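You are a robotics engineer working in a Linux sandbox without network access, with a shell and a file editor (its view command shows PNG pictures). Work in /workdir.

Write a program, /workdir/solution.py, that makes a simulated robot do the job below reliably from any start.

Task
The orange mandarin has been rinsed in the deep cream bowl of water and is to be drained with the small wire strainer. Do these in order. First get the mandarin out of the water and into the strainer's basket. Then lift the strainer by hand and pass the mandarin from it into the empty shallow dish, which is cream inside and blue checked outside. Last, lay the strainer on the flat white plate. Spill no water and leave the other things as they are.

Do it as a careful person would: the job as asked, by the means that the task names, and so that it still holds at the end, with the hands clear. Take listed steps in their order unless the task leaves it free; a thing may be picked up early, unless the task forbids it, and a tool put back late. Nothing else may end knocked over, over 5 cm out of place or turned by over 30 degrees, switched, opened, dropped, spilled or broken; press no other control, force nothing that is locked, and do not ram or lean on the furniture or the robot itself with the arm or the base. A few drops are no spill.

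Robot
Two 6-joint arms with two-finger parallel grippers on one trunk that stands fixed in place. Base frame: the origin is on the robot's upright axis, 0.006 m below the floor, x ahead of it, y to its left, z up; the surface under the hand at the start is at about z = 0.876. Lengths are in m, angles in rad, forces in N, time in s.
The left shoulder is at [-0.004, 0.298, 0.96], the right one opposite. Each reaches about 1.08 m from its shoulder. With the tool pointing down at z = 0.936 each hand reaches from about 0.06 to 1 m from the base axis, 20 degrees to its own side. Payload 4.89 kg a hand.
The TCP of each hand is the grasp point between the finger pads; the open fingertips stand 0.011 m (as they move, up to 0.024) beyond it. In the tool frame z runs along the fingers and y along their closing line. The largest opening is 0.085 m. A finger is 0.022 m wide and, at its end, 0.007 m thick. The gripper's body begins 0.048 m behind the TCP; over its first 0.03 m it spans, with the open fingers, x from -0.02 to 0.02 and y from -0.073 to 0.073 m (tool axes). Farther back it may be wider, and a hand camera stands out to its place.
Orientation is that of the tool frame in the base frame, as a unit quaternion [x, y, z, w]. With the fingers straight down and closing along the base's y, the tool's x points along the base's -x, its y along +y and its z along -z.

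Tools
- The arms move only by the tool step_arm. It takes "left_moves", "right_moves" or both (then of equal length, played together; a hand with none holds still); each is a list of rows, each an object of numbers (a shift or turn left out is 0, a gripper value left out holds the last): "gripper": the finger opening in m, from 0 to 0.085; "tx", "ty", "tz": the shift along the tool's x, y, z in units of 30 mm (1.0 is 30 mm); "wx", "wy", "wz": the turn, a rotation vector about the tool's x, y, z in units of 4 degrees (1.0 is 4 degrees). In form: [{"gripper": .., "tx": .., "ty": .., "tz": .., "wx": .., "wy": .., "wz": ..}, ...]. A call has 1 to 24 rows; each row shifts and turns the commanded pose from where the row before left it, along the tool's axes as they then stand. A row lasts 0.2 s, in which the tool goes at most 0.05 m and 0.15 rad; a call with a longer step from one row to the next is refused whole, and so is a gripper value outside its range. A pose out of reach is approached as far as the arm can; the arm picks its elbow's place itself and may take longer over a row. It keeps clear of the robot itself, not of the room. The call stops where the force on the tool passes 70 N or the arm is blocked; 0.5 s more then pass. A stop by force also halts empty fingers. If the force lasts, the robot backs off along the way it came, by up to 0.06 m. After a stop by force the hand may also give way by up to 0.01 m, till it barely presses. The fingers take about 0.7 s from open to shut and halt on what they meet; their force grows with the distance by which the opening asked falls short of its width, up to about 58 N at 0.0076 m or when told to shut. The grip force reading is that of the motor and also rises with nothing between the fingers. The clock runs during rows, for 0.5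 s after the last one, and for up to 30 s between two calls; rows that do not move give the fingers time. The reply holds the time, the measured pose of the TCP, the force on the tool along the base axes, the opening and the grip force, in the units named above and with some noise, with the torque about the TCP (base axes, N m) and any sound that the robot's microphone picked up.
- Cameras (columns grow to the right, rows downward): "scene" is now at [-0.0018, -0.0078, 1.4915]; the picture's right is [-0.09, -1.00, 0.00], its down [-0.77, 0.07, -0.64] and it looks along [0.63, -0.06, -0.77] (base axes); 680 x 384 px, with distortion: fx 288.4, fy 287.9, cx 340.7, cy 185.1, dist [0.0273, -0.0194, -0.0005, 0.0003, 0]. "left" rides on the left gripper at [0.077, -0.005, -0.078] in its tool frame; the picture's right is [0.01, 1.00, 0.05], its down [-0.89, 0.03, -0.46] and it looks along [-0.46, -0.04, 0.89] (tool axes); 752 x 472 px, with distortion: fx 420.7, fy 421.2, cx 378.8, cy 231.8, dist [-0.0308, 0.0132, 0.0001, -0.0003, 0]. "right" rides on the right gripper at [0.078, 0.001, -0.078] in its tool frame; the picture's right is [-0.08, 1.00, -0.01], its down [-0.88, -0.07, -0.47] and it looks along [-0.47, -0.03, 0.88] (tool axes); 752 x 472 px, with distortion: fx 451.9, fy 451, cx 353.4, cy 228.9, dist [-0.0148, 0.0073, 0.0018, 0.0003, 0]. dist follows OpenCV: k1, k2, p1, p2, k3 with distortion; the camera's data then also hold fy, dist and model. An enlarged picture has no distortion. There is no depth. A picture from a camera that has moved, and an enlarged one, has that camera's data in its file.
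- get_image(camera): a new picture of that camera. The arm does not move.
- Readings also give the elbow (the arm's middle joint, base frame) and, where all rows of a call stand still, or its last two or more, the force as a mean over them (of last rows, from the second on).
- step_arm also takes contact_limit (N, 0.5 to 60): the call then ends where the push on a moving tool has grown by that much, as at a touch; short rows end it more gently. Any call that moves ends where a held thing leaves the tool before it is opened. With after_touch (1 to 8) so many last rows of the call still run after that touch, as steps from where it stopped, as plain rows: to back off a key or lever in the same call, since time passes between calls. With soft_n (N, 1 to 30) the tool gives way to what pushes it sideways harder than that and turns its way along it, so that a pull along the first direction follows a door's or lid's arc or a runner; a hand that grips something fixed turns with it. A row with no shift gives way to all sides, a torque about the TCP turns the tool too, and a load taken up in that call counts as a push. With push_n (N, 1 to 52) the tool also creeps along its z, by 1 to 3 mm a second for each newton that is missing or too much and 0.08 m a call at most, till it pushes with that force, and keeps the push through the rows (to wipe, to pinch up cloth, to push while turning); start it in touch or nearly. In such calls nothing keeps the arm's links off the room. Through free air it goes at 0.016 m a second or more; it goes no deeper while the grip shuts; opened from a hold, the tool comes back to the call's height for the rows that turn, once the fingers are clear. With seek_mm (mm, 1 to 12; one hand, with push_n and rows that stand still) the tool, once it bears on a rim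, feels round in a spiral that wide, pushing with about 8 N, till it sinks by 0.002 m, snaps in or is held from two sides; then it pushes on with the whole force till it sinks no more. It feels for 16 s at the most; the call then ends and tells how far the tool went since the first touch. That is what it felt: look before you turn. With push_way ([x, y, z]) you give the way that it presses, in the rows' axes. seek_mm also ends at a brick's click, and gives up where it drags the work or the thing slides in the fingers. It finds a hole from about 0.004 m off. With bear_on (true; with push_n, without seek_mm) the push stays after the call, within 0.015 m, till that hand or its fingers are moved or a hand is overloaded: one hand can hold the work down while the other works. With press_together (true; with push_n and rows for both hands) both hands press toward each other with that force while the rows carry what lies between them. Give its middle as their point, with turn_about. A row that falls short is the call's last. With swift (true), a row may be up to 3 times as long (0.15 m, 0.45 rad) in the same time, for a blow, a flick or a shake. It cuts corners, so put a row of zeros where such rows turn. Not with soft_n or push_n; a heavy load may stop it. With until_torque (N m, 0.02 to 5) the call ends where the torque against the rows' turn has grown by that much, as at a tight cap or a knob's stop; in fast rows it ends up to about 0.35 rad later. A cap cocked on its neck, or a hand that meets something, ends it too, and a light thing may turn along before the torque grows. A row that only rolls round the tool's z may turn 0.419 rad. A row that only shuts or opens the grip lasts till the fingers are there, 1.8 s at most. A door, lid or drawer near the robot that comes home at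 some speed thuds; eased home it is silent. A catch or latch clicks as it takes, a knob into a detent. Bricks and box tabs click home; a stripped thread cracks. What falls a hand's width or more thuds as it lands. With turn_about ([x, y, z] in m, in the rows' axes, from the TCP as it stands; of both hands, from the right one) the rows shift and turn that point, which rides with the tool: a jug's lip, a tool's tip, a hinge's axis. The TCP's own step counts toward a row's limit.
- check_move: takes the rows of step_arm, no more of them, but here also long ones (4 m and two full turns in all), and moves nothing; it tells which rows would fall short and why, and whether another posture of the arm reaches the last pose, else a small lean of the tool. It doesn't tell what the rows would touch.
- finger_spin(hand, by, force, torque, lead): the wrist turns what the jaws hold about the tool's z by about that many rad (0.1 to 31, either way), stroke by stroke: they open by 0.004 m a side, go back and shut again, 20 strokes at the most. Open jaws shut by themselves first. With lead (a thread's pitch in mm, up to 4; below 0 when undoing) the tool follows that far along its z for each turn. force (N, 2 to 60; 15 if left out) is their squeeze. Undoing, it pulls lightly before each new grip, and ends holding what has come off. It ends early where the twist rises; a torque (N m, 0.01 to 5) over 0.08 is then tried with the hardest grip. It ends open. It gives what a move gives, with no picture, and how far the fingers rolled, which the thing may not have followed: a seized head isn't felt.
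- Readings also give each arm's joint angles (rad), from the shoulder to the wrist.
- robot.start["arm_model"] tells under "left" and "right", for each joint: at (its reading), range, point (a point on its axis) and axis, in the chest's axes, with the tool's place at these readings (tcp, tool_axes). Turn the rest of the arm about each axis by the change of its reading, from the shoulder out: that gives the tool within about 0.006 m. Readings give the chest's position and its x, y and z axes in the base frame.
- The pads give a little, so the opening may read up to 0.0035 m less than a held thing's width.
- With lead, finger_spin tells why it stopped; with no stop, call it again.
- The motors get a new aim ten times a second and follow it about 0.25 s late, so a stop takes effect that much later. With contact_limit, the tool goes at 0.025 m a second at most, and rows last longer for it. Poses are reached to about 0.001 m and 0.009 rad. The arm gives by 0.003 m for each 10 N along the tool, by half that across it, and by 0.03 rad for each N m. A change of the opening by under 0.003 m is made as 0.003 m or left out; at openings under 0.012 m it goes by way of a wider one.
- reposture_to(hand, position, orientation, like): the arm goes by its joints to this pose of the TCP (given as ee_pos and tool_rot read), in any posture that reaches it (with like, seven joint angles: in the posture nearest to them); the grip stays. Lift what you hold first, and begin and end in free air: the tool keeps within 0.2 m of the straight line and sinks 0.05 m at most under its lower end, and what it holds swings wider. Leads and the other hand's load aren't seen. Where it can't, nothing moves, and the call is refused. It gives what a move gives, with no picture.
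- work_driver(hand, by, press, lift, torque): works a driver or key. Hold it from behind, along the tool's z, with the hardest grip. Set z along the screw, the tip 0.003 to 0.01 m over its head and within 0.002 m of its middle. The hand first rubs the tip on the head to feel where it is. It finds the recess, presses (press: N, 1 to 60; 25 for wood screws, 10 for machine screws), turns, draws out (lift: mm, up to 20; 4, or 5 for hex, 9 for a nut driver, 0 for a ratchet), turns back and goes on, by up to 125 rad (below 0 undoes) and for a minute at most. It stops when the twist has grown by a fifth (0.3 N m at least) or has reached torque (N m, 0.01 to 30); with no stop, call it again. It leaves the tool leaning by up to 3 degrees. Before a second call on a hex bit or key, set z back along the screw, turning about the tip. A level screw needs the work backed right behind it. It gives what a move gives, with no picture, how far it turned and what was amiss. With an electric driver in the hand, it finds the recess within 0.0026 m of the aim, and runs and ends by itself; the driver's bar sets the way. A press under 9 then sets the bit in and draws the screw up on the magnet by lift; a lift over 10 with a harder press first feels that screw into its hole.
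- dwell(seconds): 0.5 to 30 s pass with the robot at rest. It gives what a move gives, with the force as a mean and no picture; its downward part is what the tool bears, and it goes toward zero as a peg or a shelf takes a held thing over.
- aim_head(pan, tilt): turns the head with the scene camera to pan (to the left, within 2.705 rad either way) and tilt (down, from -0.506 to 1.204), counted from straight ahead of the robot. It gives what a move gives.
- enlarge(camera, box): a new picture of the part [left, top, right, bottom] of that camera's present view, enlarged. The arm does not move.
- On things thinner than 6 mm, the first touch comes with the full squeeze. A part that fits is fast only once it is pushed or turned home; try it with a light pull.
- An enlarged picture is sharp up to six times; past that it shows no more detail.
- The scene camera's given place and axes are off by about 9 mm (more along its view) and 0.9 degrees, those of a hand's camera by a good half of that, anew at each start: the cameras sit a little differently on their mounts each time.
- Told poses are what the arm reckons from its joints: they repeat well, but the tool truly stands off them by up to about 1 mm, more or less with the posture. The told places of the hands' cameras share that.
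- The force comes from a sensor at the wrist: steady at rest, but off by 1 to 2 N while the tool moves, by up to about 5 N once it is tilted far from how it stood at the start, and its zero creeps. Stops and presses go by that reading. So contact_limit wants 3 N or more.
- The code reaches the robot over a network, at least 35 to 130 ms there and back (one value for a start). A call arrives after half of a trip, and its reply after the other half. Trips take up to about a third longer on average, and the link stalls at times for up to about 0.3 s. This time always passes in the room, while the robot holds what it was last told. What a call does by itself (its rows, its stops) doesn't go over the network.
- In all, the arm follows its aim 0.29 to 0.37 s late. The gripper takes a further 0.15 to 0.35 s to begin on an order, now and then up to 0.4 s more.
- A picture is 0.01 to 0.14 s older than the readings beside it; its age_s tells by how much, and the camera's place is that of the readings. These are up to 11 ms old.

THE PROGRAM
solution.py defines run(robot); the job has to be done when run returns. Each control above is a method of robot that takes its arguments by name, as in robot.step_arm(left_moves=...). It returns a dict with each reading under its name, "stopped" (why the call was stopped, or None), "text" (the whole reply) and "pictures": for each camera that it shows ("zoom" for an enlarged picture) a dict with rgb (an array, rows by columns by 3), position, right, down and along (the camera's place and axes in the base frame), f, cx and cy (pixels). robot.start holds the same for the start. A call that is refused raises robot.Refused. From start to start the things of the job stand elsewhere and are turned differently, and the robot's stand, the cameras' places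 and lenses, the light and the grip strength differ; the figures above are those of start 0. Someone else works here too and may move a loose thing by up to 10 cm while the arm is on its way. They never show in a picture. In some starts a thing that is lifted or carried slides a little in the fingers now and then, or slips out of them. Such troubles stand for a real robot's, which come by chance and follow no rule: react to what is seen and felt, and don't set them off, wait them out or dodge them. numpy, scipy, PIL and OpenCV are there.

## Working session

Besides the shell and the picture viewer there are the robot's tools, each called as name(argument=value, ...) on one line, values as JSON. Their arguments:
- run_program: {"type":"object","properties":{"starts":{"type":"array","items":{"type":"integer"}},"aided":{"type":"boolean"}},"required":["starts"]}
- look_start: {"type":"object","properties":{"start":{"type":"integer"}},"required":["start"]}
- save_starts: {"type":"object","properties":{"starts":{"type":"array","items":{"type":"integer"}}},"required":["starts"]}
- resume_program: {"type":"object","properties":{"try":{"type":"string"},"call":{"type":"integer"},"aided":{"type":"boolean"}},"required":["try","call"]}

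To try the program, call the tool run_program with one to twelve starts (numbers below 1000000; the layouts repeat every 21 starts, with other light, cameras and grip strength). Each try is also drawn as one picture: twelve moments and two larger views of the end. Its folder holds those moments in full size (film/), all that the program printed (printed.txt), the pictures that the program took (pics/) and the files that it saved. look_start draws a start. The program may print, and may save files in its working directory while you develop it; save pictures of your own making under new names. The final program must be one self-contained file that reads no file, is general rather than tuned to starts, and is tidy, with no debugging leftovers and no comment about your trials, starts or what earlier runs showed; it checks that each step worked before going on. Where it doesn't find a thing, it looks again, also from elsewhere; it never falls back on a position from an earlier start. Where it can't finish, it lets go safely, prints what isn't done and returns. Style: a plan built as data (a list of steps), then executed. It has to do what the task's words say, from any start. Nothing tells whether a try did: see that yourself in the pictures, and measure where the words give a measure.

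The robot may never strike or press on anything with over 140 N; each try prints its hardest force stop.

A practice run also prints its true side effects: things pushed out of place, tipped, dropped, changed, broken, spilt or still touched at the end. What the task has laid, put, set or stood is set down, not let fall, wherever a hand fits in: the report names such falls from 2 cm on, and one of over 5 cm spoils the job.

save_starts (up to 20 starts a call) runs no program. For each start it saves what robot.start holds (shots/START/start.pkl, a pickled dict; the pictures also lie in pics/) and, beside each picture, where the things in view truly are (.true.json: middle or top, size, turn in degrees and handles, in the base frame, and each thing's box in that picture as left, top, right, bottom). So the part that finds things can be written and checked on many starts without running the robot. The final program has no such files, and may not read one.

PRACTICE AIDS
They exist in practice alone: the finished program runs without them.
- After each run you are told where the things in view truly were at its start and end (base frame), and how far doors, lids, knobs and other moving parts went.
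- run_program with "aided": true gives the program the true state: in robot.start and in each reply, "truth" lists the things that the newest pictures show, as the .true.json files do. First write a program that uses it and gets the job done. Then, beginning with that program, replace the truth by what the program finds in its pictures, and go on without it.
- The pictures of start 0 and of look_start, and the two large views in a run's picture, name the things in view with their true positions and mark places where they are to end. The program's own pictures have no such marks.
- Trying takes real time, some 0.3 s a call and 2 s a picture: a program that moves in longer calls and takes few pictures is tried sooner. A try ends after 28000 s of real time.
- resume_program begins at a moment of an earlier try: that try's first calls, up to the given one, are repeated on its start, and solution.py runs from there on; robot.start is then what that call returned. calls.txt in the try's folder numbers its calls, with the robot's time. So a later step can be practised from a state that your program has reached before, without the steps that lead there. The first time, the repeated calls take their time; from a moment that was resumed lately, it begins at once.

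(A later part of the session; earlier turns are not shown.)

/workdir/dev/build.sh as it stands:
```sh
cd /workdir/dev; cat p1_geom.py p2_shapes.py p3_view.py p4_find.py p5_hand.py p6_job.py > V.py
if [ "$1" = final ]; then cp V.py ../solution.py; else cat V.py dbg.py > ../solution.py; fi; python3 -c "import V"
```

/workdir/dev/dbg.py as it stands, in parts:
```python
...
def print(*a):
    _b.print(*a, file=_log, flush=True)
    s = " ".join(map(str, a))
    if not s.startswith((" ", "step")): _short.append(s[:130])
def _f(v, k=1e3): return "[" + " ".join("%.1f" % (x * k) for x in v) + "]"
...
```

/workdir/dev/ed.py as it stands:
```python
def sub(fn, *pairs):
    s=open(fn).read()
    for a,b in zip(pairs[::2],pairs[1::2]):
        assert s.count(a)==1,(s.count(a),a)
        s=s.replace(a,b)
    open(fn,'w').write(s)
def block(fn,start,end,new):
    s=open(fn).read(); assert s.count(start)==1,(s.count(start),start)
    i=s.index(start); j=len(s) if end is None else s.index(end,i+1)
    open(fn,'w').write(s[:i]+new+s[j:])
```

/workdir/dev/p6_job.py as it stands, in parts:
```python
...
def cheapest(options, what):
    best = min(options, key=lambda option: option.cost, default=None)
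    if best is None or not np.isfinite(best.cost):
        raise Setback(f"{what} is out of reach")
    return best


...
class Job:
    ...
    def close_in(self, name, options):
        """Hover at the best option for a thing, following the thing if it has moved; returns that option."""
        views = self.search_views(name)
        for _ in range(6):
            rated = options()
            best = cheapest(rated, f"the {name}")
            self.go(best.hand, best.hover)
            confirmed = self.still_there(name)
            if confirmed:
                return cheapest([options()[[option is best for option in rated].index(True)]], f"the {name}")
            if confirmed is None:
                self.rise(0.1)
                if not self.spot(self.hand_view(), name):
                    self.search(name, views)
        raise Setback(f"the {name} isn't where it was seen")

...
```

run_program(starts=[12,16,20,1001,1002,1003,1004,1005,1006,1007], aided=true)

```text
start 12: the program ran to its end; ended at 209 s after 114 calls; force stops 0; side effects: none; picture: runs/029_start12/film.png
truly, at the start (base frame, m): mandarin middle [0.509, 0.208, 0.901], turned -71.0 degrees; tea strainer middle [0.511, -0.236, 0.894], turned 136.0 degrees; checked dish middle [0.549, -0.004, 0.885], turned 22.0 degrees; side plate middle [0.732, 0.47, 0.88], turned 75.0 degrees; cereal bowl middle [0.509, 0.208, 0.904], turned -71.0 degrees; tea bag middle [0.668, 0.277, 0.873]; tea bag middle [0.669, 0.212, 0.873]; enamel mug middle [0.668, 0.099, 0.91], turned -149.0 degrees; enamel mug middle [0.728, -0.075, 0.91], turned -153.0 degrees; sponge middle [0.73, -0.451, 0.886]; milk pan middle [0.795, -0.301, 0.919], turned 119.0 degrees; linen drawer middle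 [0.565, -0.234, 0.741], slid to 0.0 (shut 0.0, open 0.36); utensil drawer middle [0.516, 0.439, 0.741], slid to 0.0 (shut 0.0, open 0.36)
truly, at the end (base frame, m): mandarin middle [0.514, -0.008, 0.897], turned -59.0 degrees; tea strainer middle [0.732, 0.463, 0.904], turned 90.0 degrees; checked dish middle [0.537, -0.008, 0.885], turned 24.0 degrees; side plate middle [0.733, 0.47, 0.88], turned 75.0 degrees; cereal bowl middle [0.509, 0.208, 0.904], turned -71.0 degrees; dial middle [0.67, 0.64, 0.918], turned to 0.0 degrees (shut 0.0, open 355.0)
truly, parts that move: linen drawer slides from 0 (shut) to 360 (open) mm: 0 at the start, 0 to 0 on the way, 0 at the end; utensil drawer slides from 0 (shut) to 360 (open) mm: 0 at the start, 0 to 0 on the way, 0 at the end; dial turns from 0 (shut) to 355 (open) degrees: 0 at the start, 0 to 0 on the way, 0 at the end; washing-up liquid pump slides from 0 (shut) to 13 (open) mm: -0 at the start, -0 to -0 on the way, -0 at the end; spray bottle trigger turns from 0 (shut) to 20 (open) degrees: -0 at the start, -0 to -0 on the way, -0 at the end
Done. | cpu 12 pics 42

start 16: the program ran to its end; ended at 214 s after 115 calls; force stops 0; side effects: none; picture: runs/029_start16/film.png
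truly, at the start (base frame, m): mandarin middle [0.494, 0.267, 0.895], turned -77.0 degrees; tea strainer middle [0.566, -0.207, 0.887], turned 128.0 degrees; checked dish middle [0.565, 0.003, 0.879], turned 162.0 degrees; side plate middle [0.808, 0.325, 0.874], turned -88.0 degrees; cereal bowl middle [0.494, 0.267, 0.898], turned -77.0 degrees; tea bag middle [0.681, 0.24, 0.867]; tea bag middle [0.678, 0.305, 0.867]; sponge middle [0.748, -0.359, 0.88]; enamel mug middle [0.738, 0.095, 0.904], turned -147.0 degrees; milk pan middle [0.854, -0.265, 0.91], turned 69.0 degrees; enamel mug middle [0.711, -0.04, 0.904], turned -85.0 degrees; sugar bowl lid middle [0.874, 0.154, 0.939], turned -108.0 degrees; sugar bowl middle [0.874, 0.154, 0.896], turned -108.0 degrees; linen drawer middle [0.589, -0.209, 0.734], slid to 0.0 (shut 0.0, open 0.36)
truly, at the end (base frame, m): mandarin middle [0.561, -0.032, 0.891], turned -7.0 degrees; tea strainer middle [0.807, 0.331, 0.897], turned -75.0 degrees; checked dish middle [0.561, -0.01, 0.879], turned 162.0 degrees; side plate middle [0.808, 0.325, 0.874], turned -88.0 degrees; cereal bowl middle [0.494, 0.267, 0.898], turned -77.0 degrees
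truly, parts that move: linen drawer slides from 0 (shut) to 360 (open) mm: 0 at the start, 0 to 0 on the way, 0 at the end; utensil drawer slides from 0 (shut) to 360 (open) mm: 0 at the start, 0 to 0 on the way, 0 at the end; dial turns from 0 (shut) to 355 (open) degrees: 0 at the start, 0 to 0 on the way, 0 at the end; washing-up liquid pump slides from 0 (shut) to 13 (open) mm: -0 at the start, -0 to -0 on the way, -0 at the end; spray bottle trigger turns from 0 (shut) to 20 (open) degrees: -0 at the start, -0 to -0 on the way, -0 at the end
Done. | cpu 13 pics 42

start 20: the program ran to its end; ended at 228 s after 121 calls; force stops 0; side effects: none; picture: runs/029_start20/film.png
truly, at the start (base frame, m): mandarin middle [0.492, 0.194, 0.9], turned -107.0 degrees; tea strainer middle [0.431, -0.297, 0.892], turned 45.0 degrees; checked dish middle [0.526, -0.021, 0.884], turned -153.0 degrees; side plate middle [0.824, 0.281, 0.879], turned 50.0 degrees; cereal bowl middle [0.492, 0.194, 0.903], turned -107.0 degrees; milk pan middle [0.677, -0.396, 0.917], turned 48.0 degrees; sponge middle [0.655, -0.452, 0.885]; enamel mug middle [0.654, -0.076, 0.909], turned -144.0 degrees; tea bag middle [0.668, 0.168, 0.872]; tea bag middle [0.674, 0.233, 0.872]
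truly, at the end (base frame, m): mandarin middle [0.491, -0.028, 0.896], turned 162.0 degrees; tea strainer middle [0.824, 0.288, 0.903], turned -75.0 degrees; checked dish middle [0.514, -0.022, 0.884], turned -153.0 degrees; side plate middle [0.824, 0.281, 0.879], turned 50.0 degrees; draining board middle [0.569, -0.703, 0.874], turned -92.0 degrees; cereal bowl middle [0.492, 0.194, 0.903], turned -107.0 degrees
truly, parts that move: utensil drawer slides from 0 (shut) to 360 (open) mm: 0 at the start, 0 to 0 on the way, 0 at the end; dial turns from 0 (shut) to 355 (open) degrees: 0 at the start, 0 to 0 on the way, 0 at the end; linen drawer slides from 0 (shut) to 360 (open) mm: 0 at the start, 0 to 0 on the way, 0 at the end; washing-up liquid pump slides from 0 (shut) to 13 (open) mm: -0 at the start, -0 to -0 on the way, -0 at the end; spray bottle trigger turns from 0 (shut) to 20 (open) degrees: -0 at the start, -0 to -0 on the way, -0 at the end
Setback: the strainer is out of reach | Done. | cpu 13 pics 44

start 1001: the program ran to its end; ended at 214 s after 117 calls; force stops 0; side effects: none; picture: runs/029_start1001/film.png
truly, at the start (base frame, m): mandarin middle [0.517, 0.094, 0.894], turned -85.0 degrees; tea strainer middle [0.448, -0.359, 0.887], turned 36.0 degrees; checked dish middle [0.484, -0.102, 0.878], turned -58.0 degrees; side plate middle [0.858, 0.235, 0.873], turned 83.0 degrees; cereal bowl middle [0.517, 0.094, 0.897], turned -85.0 degrees; milk pan middle [0.73, -0.453, 0.909], turned 98.0 degrees; sponge middle [0.628, -0.592, 0.879]; tea bag middle [0.671, 0.071, 0.866]; enamel mug middle [0.682, -0.217, 0.903], turned 173.0 degrees; tea bag middle [0.68, 0.136, 0.866]; kettle lid middle [0.882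, -0.288, 0.976], turned 149.0 degrees; main switch middle [0.899, -0.46, 0.932], turned to 48.0 degrees (shut 0.0, open 48.0); water pump switch middle [0.895, -0.506, 0.932], turned to 48.0 degrees (shut 0.0, open 48.0); enamel mug middle [0.74, -0.045, 0.903], turned -169.0 degrees; fridge switch middle [0.891, -0.551, 0.932], turned to 48.0 degrees (shut 0.0, open 48.0); bench light switch middle [0.888, -0.597, 0.932], turned to 48.0 degrees (shut 0.0, open 48.0)
truly, at the end (base frame, m): mandarin middle [0.443, -0.116, 0.891], turned 144.0 degrees; tea strainer middle [0.854, 0.232, 0.897], turned 45.0 degrees; checked dish middle [0.466, -0.108, 0.878], turned -55.0 degrees; side plate middle [0.858, 0.235, 0.873], turned 83.0 degrees; draining board middle [0.54, -0.795, 0.868], turned -94.0 degrees; sponge middle [0.628, -0.592, 0.879]
truly, parts that move: main switch turns from 0 (shut) to 48 (open) degrees: 48 at the start, 48 to 48 on the way, 48 at the end; water pump switch turns from 0 (shut) to 48 (open) degrees: 48 at the start, 48 to 48 on the way, 48 at the end; fridge switch turns from 0 (shut) to 48 (open) degrees: 48 at the start, 48 to 48 on the way, 48 at the end; bench light switch turns from 0 (shut) to 48 (open) degrees: 48 at the start, 48 to 48 on the way, 48 at the end; utensil drawer slides from 0 (shut) to 360 (open) mm: 0 at the start, 0 to 0 on the way, 0 at the end; dial turns from 0 (shut) to 355 (open) degrees: 0 at the start, 0 to 0 on the way, 0 at the end; linen drawer slides from 0 (shut) to 360 (open) mm: 0 at the start, 0 to 0 on the way, 0 at the end; washing-up liquid pump slides from 0 (shut) to 13 (open) mm: -0 at the start, -0 to -0 on the way, -0 at the end
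Done. | cpu 12 pics 42

start 1002: the program ran to its end; ended at 176 s after 95 calls; force stops 0; side effects: none; picture: runs/029_start1002/film.png
truly, at the start (base frame, m): mandarin middle [0.423, 0.235, 0.906], turned -96.0 degrees; tea strainer middle [0.448, -0.123, 0.899], turned -93.0 degrees; checked dish middle [0.406, 0.08, 0.89], turned 94.0 degrees; side plate middle [0.669, 0.467, 0.885], turned 7.0 degrees; cereal bowl middle [0.423, 0.235, 0.909], turned -96.0 degrees; tea bag middle [0.601, 0.311, 0.878]; tea bag middle [0.604, 0.246, 0.878]; sponge middle [0.677, -0.415, 0.891]; enamel mug middle [0.669, 0.166, 0.915], turned 113.0 degrees; enamel mug middle [0.612, -0.023, 0.915], turned -112.0 degrees; milk pan middle [0.824, -0.3, 0.924], turned 105.0 degrees; linen drawer middle [0.509, -0.202, 0.745], slid to 0.0 (shut 0.0, open 0.36)
truly, at the end (base frame, m): mandarin middle [0.38, 0.096, 0.902], turned 84.0 degrees; tea strainer middle [0.676, 0.461, 0.909], turned 135.0 degrees; checked dish middle [0.396, 0.086, 0.89], turned 95.0 degrees; side plate middle [0.669, 0.467, 0.885], turned 8.0 degrees; cereal bowl middle [0.423, 0.235, 0.909], turned -96.0 degrees; draining board middle [0.626, -0.63, 0.88], turned -84.0 degrees; dial middle [0.583, 0.718, 0.923], turned to 0.0 degrees (shut 0.0, open 355.0); tea bag middle [0.601, 0.311, 0.878]; kitchen timer middle [0.583, 0.718, 0.892], turned -47.0 degrees
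truly, parts that move: linen drawer slides from 0 (shut) to 360 (open) mm: 0 at the start, 0 to 0 on the way, 0 at the end; dial turns from 0 (shut) to 355 (open) degrees: 0 at the start, 0 to 0 on the way, 0 at the end; utensil drawer slides from 0 (shut) to 360 (open) mm: 0 at the start, 0 to 0 on the way, 0 at the end; washing-up liquid pump slides from 0 (shut) to 13 (open) mm: -0 at the start, -0 to -0 on the way, -0 at the end; spray bottle trigger turns from 0 (shut) to 20 (open) degrees: -0 at the start, -0 to -0 on the way, -0 at the end
Done. | cpu 11 pics 37

start 1003: the program ran to its end; ended at 318 s after 172 calls; force stops 0; side effects: none; picture: runs/029_start1003/film.png
truly, at the start (base frame, m): mandarin middle [0.494, 0.267, 0.895], turned -77.0 degrees; tea strainer middle [0.566, -0.207, 0.887], turned 128.0 degrees; checked dish middle [0.565, 0.003, 0.879], turned 162.0 degrees; side plate middle [0.808, 0.325, 0.874], turned -88.0 degrees; cereal bowl middle [0.494, 0.267, 0.898], turned -77.0 degrees; tea bag middle [0.681, 0.24, 0.867]; sponge middle [0.748, -0.359, 0.88]; enamel mug middle [0.738, 0.095, 0.904], turned -147.0 degrees; tea bag middle [0.678, 0.305, 0.867]; enamel mug middle [0.711, -0.04, 0.904], turned -85.0 degrees
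truly, at the end (base frame, m): mandarin middle [0.553, 0.033, 0.894], turned 47.0 degrees; tea strainer middle [0.806, 0.331, 0.897], turned -75.0 degrees; checked dish middle [0.562, 0.008, 0.879], turned 163.0 degrees; side plate middle [0.808, 0.325, 0.874], turned -88.0 degrees; cereal bowl middle [0.494, 0.267, 0.898], turned -77.0 degrees
truly, parts that move: utensil drawer slides from 0 (shut) to 360 (open) mm: 0 at the start, 0 to 0 on the way, 0 at the end; dial turns from 0 (shut) to 355 (open) degrees: 0 at the start, 0 to 0 on the way, 0 at the end; linen drawer slides from 0 (shut) to 360 (open) mm: 0 at the start, 0 to 0 on the way, 0 at the end; main switch turns from 0 (shut) to 48 (open) degrees: 48 at the start, 48 to 48 on the way, 48 at the end; washing-up liquid pump slides from 0 (shut) to 13 (open) mm: -0 at the start, -0 to -0 on the way, -0 at the end
Setback: stopped in row 5 (right hand): the held thing left the tool; the commanded pose is now the measured one | Setback: the strainer is no longer in the hand | Setback: stopped in row 18 (right hand): the held thing left the tool; the commanded pose is now the measured one | Setback: the strainer is no longer in the hand | Done. | cpu 18 pics 64

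start 1004: the program ran to its end; ended at 223 s after 131 calls; force stops 0; side effects: none; picture: runs/029_start1004/film.png
truly, at the start (base frame, m): mandarin middle [0.458, 0.098, 0.892], turned -84.0 degrees; tea strainer middle [0.507, -0.33, 0.884], turned 169.0 degrees; checked dish middle [0.423, -0.082, 0.876], turned -21.0 degrees; side plate middle [0.8, 0.267, 0.871], turned -61.0 degrees; cereal bowl middle [0.458, 0.098, 0.895], turned -84.0 degrees; tea bag middle [0.658, 0.118, 0.864]; tea bag middle [0.648, 0.054, 0.864]; enamel mug middle [0.606, -0.064, 0.901], turned -154.0 degrees; enamel mug middle [0.603, -0.197, 0.901], turned 177.0 degrees
truly, at the end (base frame, m): mandarin middle [0.406, -0.115, 0.888], turned -13.0 degrees; tea strainer middle [0.797, 0.26, 0.895], turned 60.0 degrees; checked dish middle [0.415, -0.095, 0.876], turned -20.0 degrees; side plate middle [0.801, 0.268, 0.871], turned -60.0 degrees; sponge middle [0.586, -0.609, 0.877]; draining board middle [0.493, -0.808, 0.866], turned -96.0 degrees; dial middle [0.712, 0.487, 0.909], turned to 0.0 degrees (shut 0.0, open 355.0)
truly, parts that move: dial turns from 0 (shut) to 355 (open) degrees: 0 at the start, 0 to 0 on the way, 0 at the end; utensil drawer slides from 0 (shut) to 360 (open) mm: 0 at the start, 0 to 0 on the way, 0 at the end; linen drawer slides from 0 (shut) to 360 (open) mm: 0 at the start, 0 to 0 on the way, 0 at the end; aisle light switch turns from 0 (shut) to 48 (open) degrees: -0 at the start, -0 to -0 on the way, -0 at the end; washing-up liquid pump slides from 0 (shut) to 13 (open) mm: -0 at the start, -0 to -0 on the way, -0 at the end; spray bottle trigger turns from 0 (shut) to 20 (open) degrees: -0 at the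 start, -0 to -0 on the way, -0 at the end
Setback: the plate is out of reach | Done. | cpu 14 pics 55

start 1005: the program ran to its end; ended at 244 s after 132 calls; force stops 0; side effects: none; picture: runs/029_start1005/film.png
truly, at the start (base frame, m): mandarin middle [0.466, 0.254, 0.903], turned -93.0 degrees; tea strainer middle [0.501, -0.156, 0.895], turned 96.0 degrees; checked dish middle [0.521, 0.063, 0.887], turned -77.0 degrees; side plate middle [0.784, 0.353, 0.882], turned -100.0 degrees; cereal bowl middle [0.466, 0.254, 0.906], turned -93.0 degrees; tea bag middle [0.651, 0.235, 0.875]; enamel mug middle [0.665, 0.125, 0.912], turned -166.0 degrees; tea bag middle [0.647, 0.3, 0.875]; enamel mug middle [0.72, -0.024, 0.912], turned -124.0 degrees; sponge middle [0.73, -0.426, 0.888]; linen drawer middle [0.56, -0.214, 0.742], slid to 0.0 (shut 0.0, open 0.36)
truly, at the end (base frame, m): mandarin middle [0.488, 0.067, 0.899], turned -180.0 degrees; tea strainer middle [0.783, 0.346, 0.906], turned 90.0 degrees; checked dish middle [0.509, 0.067, 0.887], turned -79.0 degrees; side plate middle [0.784, 0.353, 0.882], turned -100.0 degrees; cereal bowl middle [0.466, 0.254, 0.906], turned -93.0 degrees; dial middle [0.649, 0.692, 0.92], turned to 0.0 degrees (shut 0.0, open 355.0)
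truly, parts that move: linen drawer slides from 0 (shut) to 360 (open) mm: 0 at the start, 0 to 0 on the way, 0 at the end; dial turns from 0 (shut) to 355 (open) degrees: 0 at the start, 0 to 0 on the way, 0 at the end; utensil drawer slides from 0 (shut) to 360 (open) mm: 0 at the start, 0 to 0 on the way, 0 at the end; main switch turns from 0 (shut) to 48 (open) degrees: 48 at the start, 48 to 48 on the way, 48 at the end; washing-up liquid pump slides from 0 (shut) to 13 (open) mm: -0 at the start, -0 to -0 on the way, -0 at the end; spray bottle trigger turns from 0 (shut) to 20 (open) degrees: -0 at the start, -0 to -0 on the way, -0 at the end
Setback: stopped in row 6 (right hand): the held thing left the tool; the commanded pose is now the measured one | Setback: the strainer is no longer in the hand | Done. | cpu 14 pics 48

start 1006: the program ran to its end; ended at 224 s after 118 calls; force stops 0; side effects: none; picture: runs/029_start1006/film.png
truly, at the start (base frame, m): mandarin middle [0.449, 0.269, 0.903], turned -102.0 degrees; tea strainer middle [0.381, -0.136, 0.896], turned 74.0 degrees; checked dish middle [0.454, 0.067, 0.887], turned 17.0 degrees; side plate middle [0.726, 0.503, 0.882], turned -174.0 degrees; cereal bowl middle [0.449, 0.269, 0.906], turned -102.0 degrees; tea bag middle [0.613, 0.302, 0.875]; tea bag middle [0.613, 0.237, 0.875]; enamel mug middle [0.723, -0.014, 0.912], turned -81.0 degrees; milk pan middle [0.727, -0.289, 0.921], turned 122.0 degrees; enamel mug middle [0.662, 0.157, 0.912], turned 180.0 degrees; kettle lid middle [0.863, -0.087, 0.985], turned 131.0 degrees; sponge middle [0.66, -0.428, 0.888]; stove kettle middle [0.872, -0.098, 0.964], turned 131.0 degrees; linen drawer middle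 [0.5, -0.208, 0.743], slid to 0.0 (shut 0.0, open 0.36); dial middle [0.63, 0.704, 0.92], turned to 0.0 degrees (shut 0.0, open 355.0); utensil drawer middle [0.464, 0.466, 0.743], slid to 0.0 (shut 0.0, open 0.36)
truly, at the end (base frame, m): mandarin middle [0.429, 0.041, 0.9], turned -57.0 degrees; tea strainer middle [0.725, 0.507, 0.906], turned -60.0 degrees; checked dish middle [0.446, 0.06, 0.887], turned 17.0 degrees; side plate middle [0.726, 0.503, 0.882], turned -174.0 degrees; cereal bowl middle [0.449, 0.269, 0.906], turned -102.0 degrees; draining board middle [0.6, -0.64, 0.877], turned -87.0 degrees; dial middle [0.63, 0.704, 0.92], turned to 0.0 degrees (shut 0.0, open 355.0); tea bag middle [0.613, 0.302, 0.875]
truly, parts that move: linen drawer slides from 0 (shut) to 360 (open) mm: 0 at the start, 0 to 0 on the way, 0 at the end; dial turns from 0 (shut) to 355 (open) degrees: 0 at the start, 0 to 0 on the way, 0 at the end; utensil drawer slides from 0 (shut) to 360 (open) mm: 0 at the start, 0 to 0 on the way, 0 at the end; main switch turns from 0 (shut) to 48 (open) degrees: 48 at the start, 48 to 48 on the way, 48 at the end; spray bottle trigger turns from 0 (shut) to 20 (open) degrees: -0 at the start, -0 to -0 on the way, -0 at the end; washing-up liquid pump slides from 0 (shut) to 13 (open) mm: -0 at the start, -0 to -0 on the way, -0 at the end
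Done. | cpu 12 pics 43

start 1007: the program ran to its end; ended at 205 s after 113 calls; force stops 0; side effects: none; picture: runs/029_start1007/film.png
truly, at the start (base frame, m): mandarin middle [0.492, 0.194, 0.9], turned -107.0 degrees; tea strainer middle [0.431, -0.297, 0.892], turned 45.0 degrees; checked dish middle [0.526, -0.021, 0.884], turned -153.0 degrees; side plate middle [0.824, 0.281, 0.879], turned 50.0 degrees; cereal bowl middle [0.492, 0.194, 0.903], turned -107.0 degrees; milk pan middle [0.68, -0.4, 0.917], turned 42.0 degrees; sponge middle [0.653, -0.453, 0.885]; enamel mug middle [0.654, -0.076, 0.909], turned -144.0 degrees
truly, at the end (base frame, m): mandarin middle [0.492, -0.023, 0.896], turned -171.0 degrees; tea strainer middle [0.823, 0.286, 0.903], turned -75.0 degrees; checked dish middle [0.514, -0.025, 0.884], turned -155.0 degrees; side plate middle [0.824, 0.281, 0.879], turned 50.0 degrees; draining board middle [0.569, -0.703, 0.874], turned -92.0 degrees; cereal bowl middle [0.492, 0.194, 0.903], turned -107.0 degrees
truly, parts that move: utensil drawer slides from 0 (shut) to 360 (open) mm: 0 at the start, 0 to 0 on the way, 0 at the end; dial turns from 0 (shut) to 355 (open) degrees: 0 at the start, 0 to 0 on the way, 0 at the end; linen drawer slides from 0 (shut) to 360 (open) mm: 0 at the start, 0 to 0 on the way, 0 at the end; washing-up liquid pump slides from 0 (shut) to 13 (open) mm: -0 at the start, -0 to -0 on the way, -0 at the end; spray bottle trigger turns from 0 (shut) to 20 (open) degrees: -0 at the start, -0 to -0 on the way, -0 at the end
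Done. | cpu 11 pics 41
```

```bash
cd /workdir/runs; for s in 1003 1005; do grep -B7 -A9 "^Setback: stopped" 029_start$s/log.txt | grep -v "pic \|choose" | cut -c1-125; echo ======; done; for s in 20 1004; do grep -B7 -A1 "^Setback" 029_start$s/log.txt | grep -v truth| cut -c1-150; done
```

```text
  grip strainer [71.5 0.4 27.9] [10.6 -0.5 -3.4] err [-0.9 1.6 2.9] [(0.98, 1.0)]
step: tip the mandarin into the dish
      truth mandarin [0.55, -0.167, 0.913] yaw -147.0 tilt 17
      truth strainer [0.573, -0.207, 0.894] yaw 127.0 tilt 14
    #63 t102 right rows 24 [0.5845, -0.2306, 0.9959] w 0.0 18.4 F [-1.0, 1.1, -0.3] q6 0.764 stopped in row 5 (right hand): t
Setback: stopped in row 5 (right hand): the held thing left the tool; the commanded pose is now the measured one
      truth mandarin [0.546, -0.177, 0.913] yaw -145.0 tilt 9
      truth strainer [0.571, -0.212, 0.888] yaw 127.0 tilt 2
    #64 t103 right rows 5 [0.5847, -0.2304, 1.0176] w 0.0 18.7 F [-1.2, 0.9, -0.7] q6 0.763 
Setback: the strainer is no longer in the hand
    #66 t106 right rows 8 [0.5716, -0.2005, 1.2306] w 0.0 18.3 F [0.3, -0.2, -0.3] q6 0.806 
  spot strainer True [569.1 -212.3 887.6] err [-1.9 -0.3 -0.4] ypr [126.6 -13.8 -4.9] [(0.35, 0.99), (0.16, 1.0), (0.87, 1.01
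--
  grip strainer [70.2 1.4 32.7] [13.9 -1.2 -1.9] err [-0.7 0.7 2.8] [(0.87, 1.0)]
step: tip the mandarin into the dish
      truth mandarin [0.433, -0.189, 0.892] yaw 5.0 tilt 147
      truth strainer [0.595, -0.187, 0.893] yaw 79.0 tilt 29
    #77 t125 right rows 24 [0.5763, -0.1136, 1.0313] w 0.0 15.9 F [-1.7, -0.4, 0.4] q6 0.278 stopped in row 18 (right hand): 
Setback: stopped in row 18 (right hand): the held thing left the tool; the commanded pose is now the measured one
      truth mandarin [0.419, -0.207, 0.889] yaw 12.0 tilt 169
      truth strainer [0.598, -0.188, 0.891] yaw 79.0 tilt 30
Setback: the strainer is no longer in the hand
      truth mandarin [0.416, -0.211, 0.886] yaw 12.0 tilt 177
      truth strainer [0.588, -0.186, 0.887] yaw 76.0 tilt 2
    #79 t127 right rows 8 [0.5476, -0.1053, 1.2375] w 0.0 19.5 F [-0.3, -0.6, -0.1] q6 0.298 
======
  grip strainer [69.9 -0.7 35.7] [16.5 0.6 0.4] err [0.2 1.4 2.1] [(0.96, 1.0)]
step: tip the mandarin into the dish
      truth mandarin [0.516, -0.107, 0.917] yaw -109.0 tilt 19
      truth strainer [0.519, -0.154, 0.907] yaw 100.0 tilt 18
    #64 t106 right rows 24 [0.503, -0.187, 1.0142] w 0.0032 1.1 F [-0.4, -0.2, 0.8] q6 1.349 stopped in row 6 (right hand): t
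Setback: stopped in row 6 (right hand): the held thing left the tool; the commanded pose is now the measured one
      truth mandarin [0.507, -0.119, 0.917] yaw -104.0 tilt 37
      truth strainer [0.514, -0.161, 0.896] yaw 99.0 tilt 2
    #65 t108 right rows 4 [0.5029, -0.1872, 1.0214] w 0.0 41.4 F [-0.5, -0.2, 0.6] q6 1.349 
Setback: the strainer is no longer in the hand
      truth mandarin [0.51, -0.118, 0.917] yaw -107.0 tilt 34
      truth strainer [0.516, -0.161, 0.896] yaw 99.0 tilt 3
    #67 t110 right rows 8 [0.4844, -0.13, 1.2326] w 0.0 41.5 F [0.3, 0.8, 0.0] q6 1.36 
======
step: lift the strainer
    #51 t83 right rows 1 [0.426, -0.2868, 1.1107] w 0.0403 0.0 F [0.5, -0.1, -0.7] q6 -0.323 
  choose the strainer right 0.17 of 15
    #52 t89 right rows 24 [0.391, -0.3349, 0.9756] w 0.0403 0.0 F [0.4, -0.1, -0.7] q6 1.908 
    #53 t90 right rows 1 [0.391, -0.335, 0.9667] w 0.0403 0.1 F [0.5, -0.2, -0.5] q6 1.908 
    #54 pic 23 right
  spot strainer True [432.7 -297.2 893.4] err [0.7 -0.2 0.4] ypr [44.1 -12.0 -10.0] [(0.96, 1.0), (0.96, 1.0)]
Setback: the strainer is out of reach
    #55 t92 right rows 6 [0.3904, -0.3347, 1.0081] w 0.0403 0.0 F [0.8, 0.2, -1.5] q6 1.908 
  spot plate True [800.0 266.5 880.6] err [-0.0 -0.5 9.6] [(0.93, 1.0)]
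  choose the plate right 2.64 of 1
    #80 t138 right rows 4 [0.7805, 0.2342, 1.0155] w 0.018 82.3 F [-0.9, -0.1, -0.4] q6 2.695 
    #81 pic 34 right
  grip strainer [66.2 0.2 39.5] [20.3 -0.1 -0.5] err [0.7 1.0 -2.9] [(0.92, 1.0)]
  spot plate True [800.1 266.9 880.6] err [0.1 -0.1 9.6] [(0.93, 1.0)]
Setback: the plate is out of reach
    #82 pic 35 right
```

```bash
cd /workdir/dev; python3 - <<'E'
from ed import *
sub('p6_job.py','''                return cheapest([options()[[option is best for option in rated].index(True)]], f"the {name}")
            if confirmed is None:
''','''                refined = next(new for old, new in zip(rated, options()) if old is best)
                if np.isfinite(refined.cost):
                    return refined
            elif confirmed is None:
''')
sub('dbg.py','_short.append(s[:130])','_short.append(s.replace("Setback: ", "")[:62])')
E
bash build.sh
```

```text
(no output)
```

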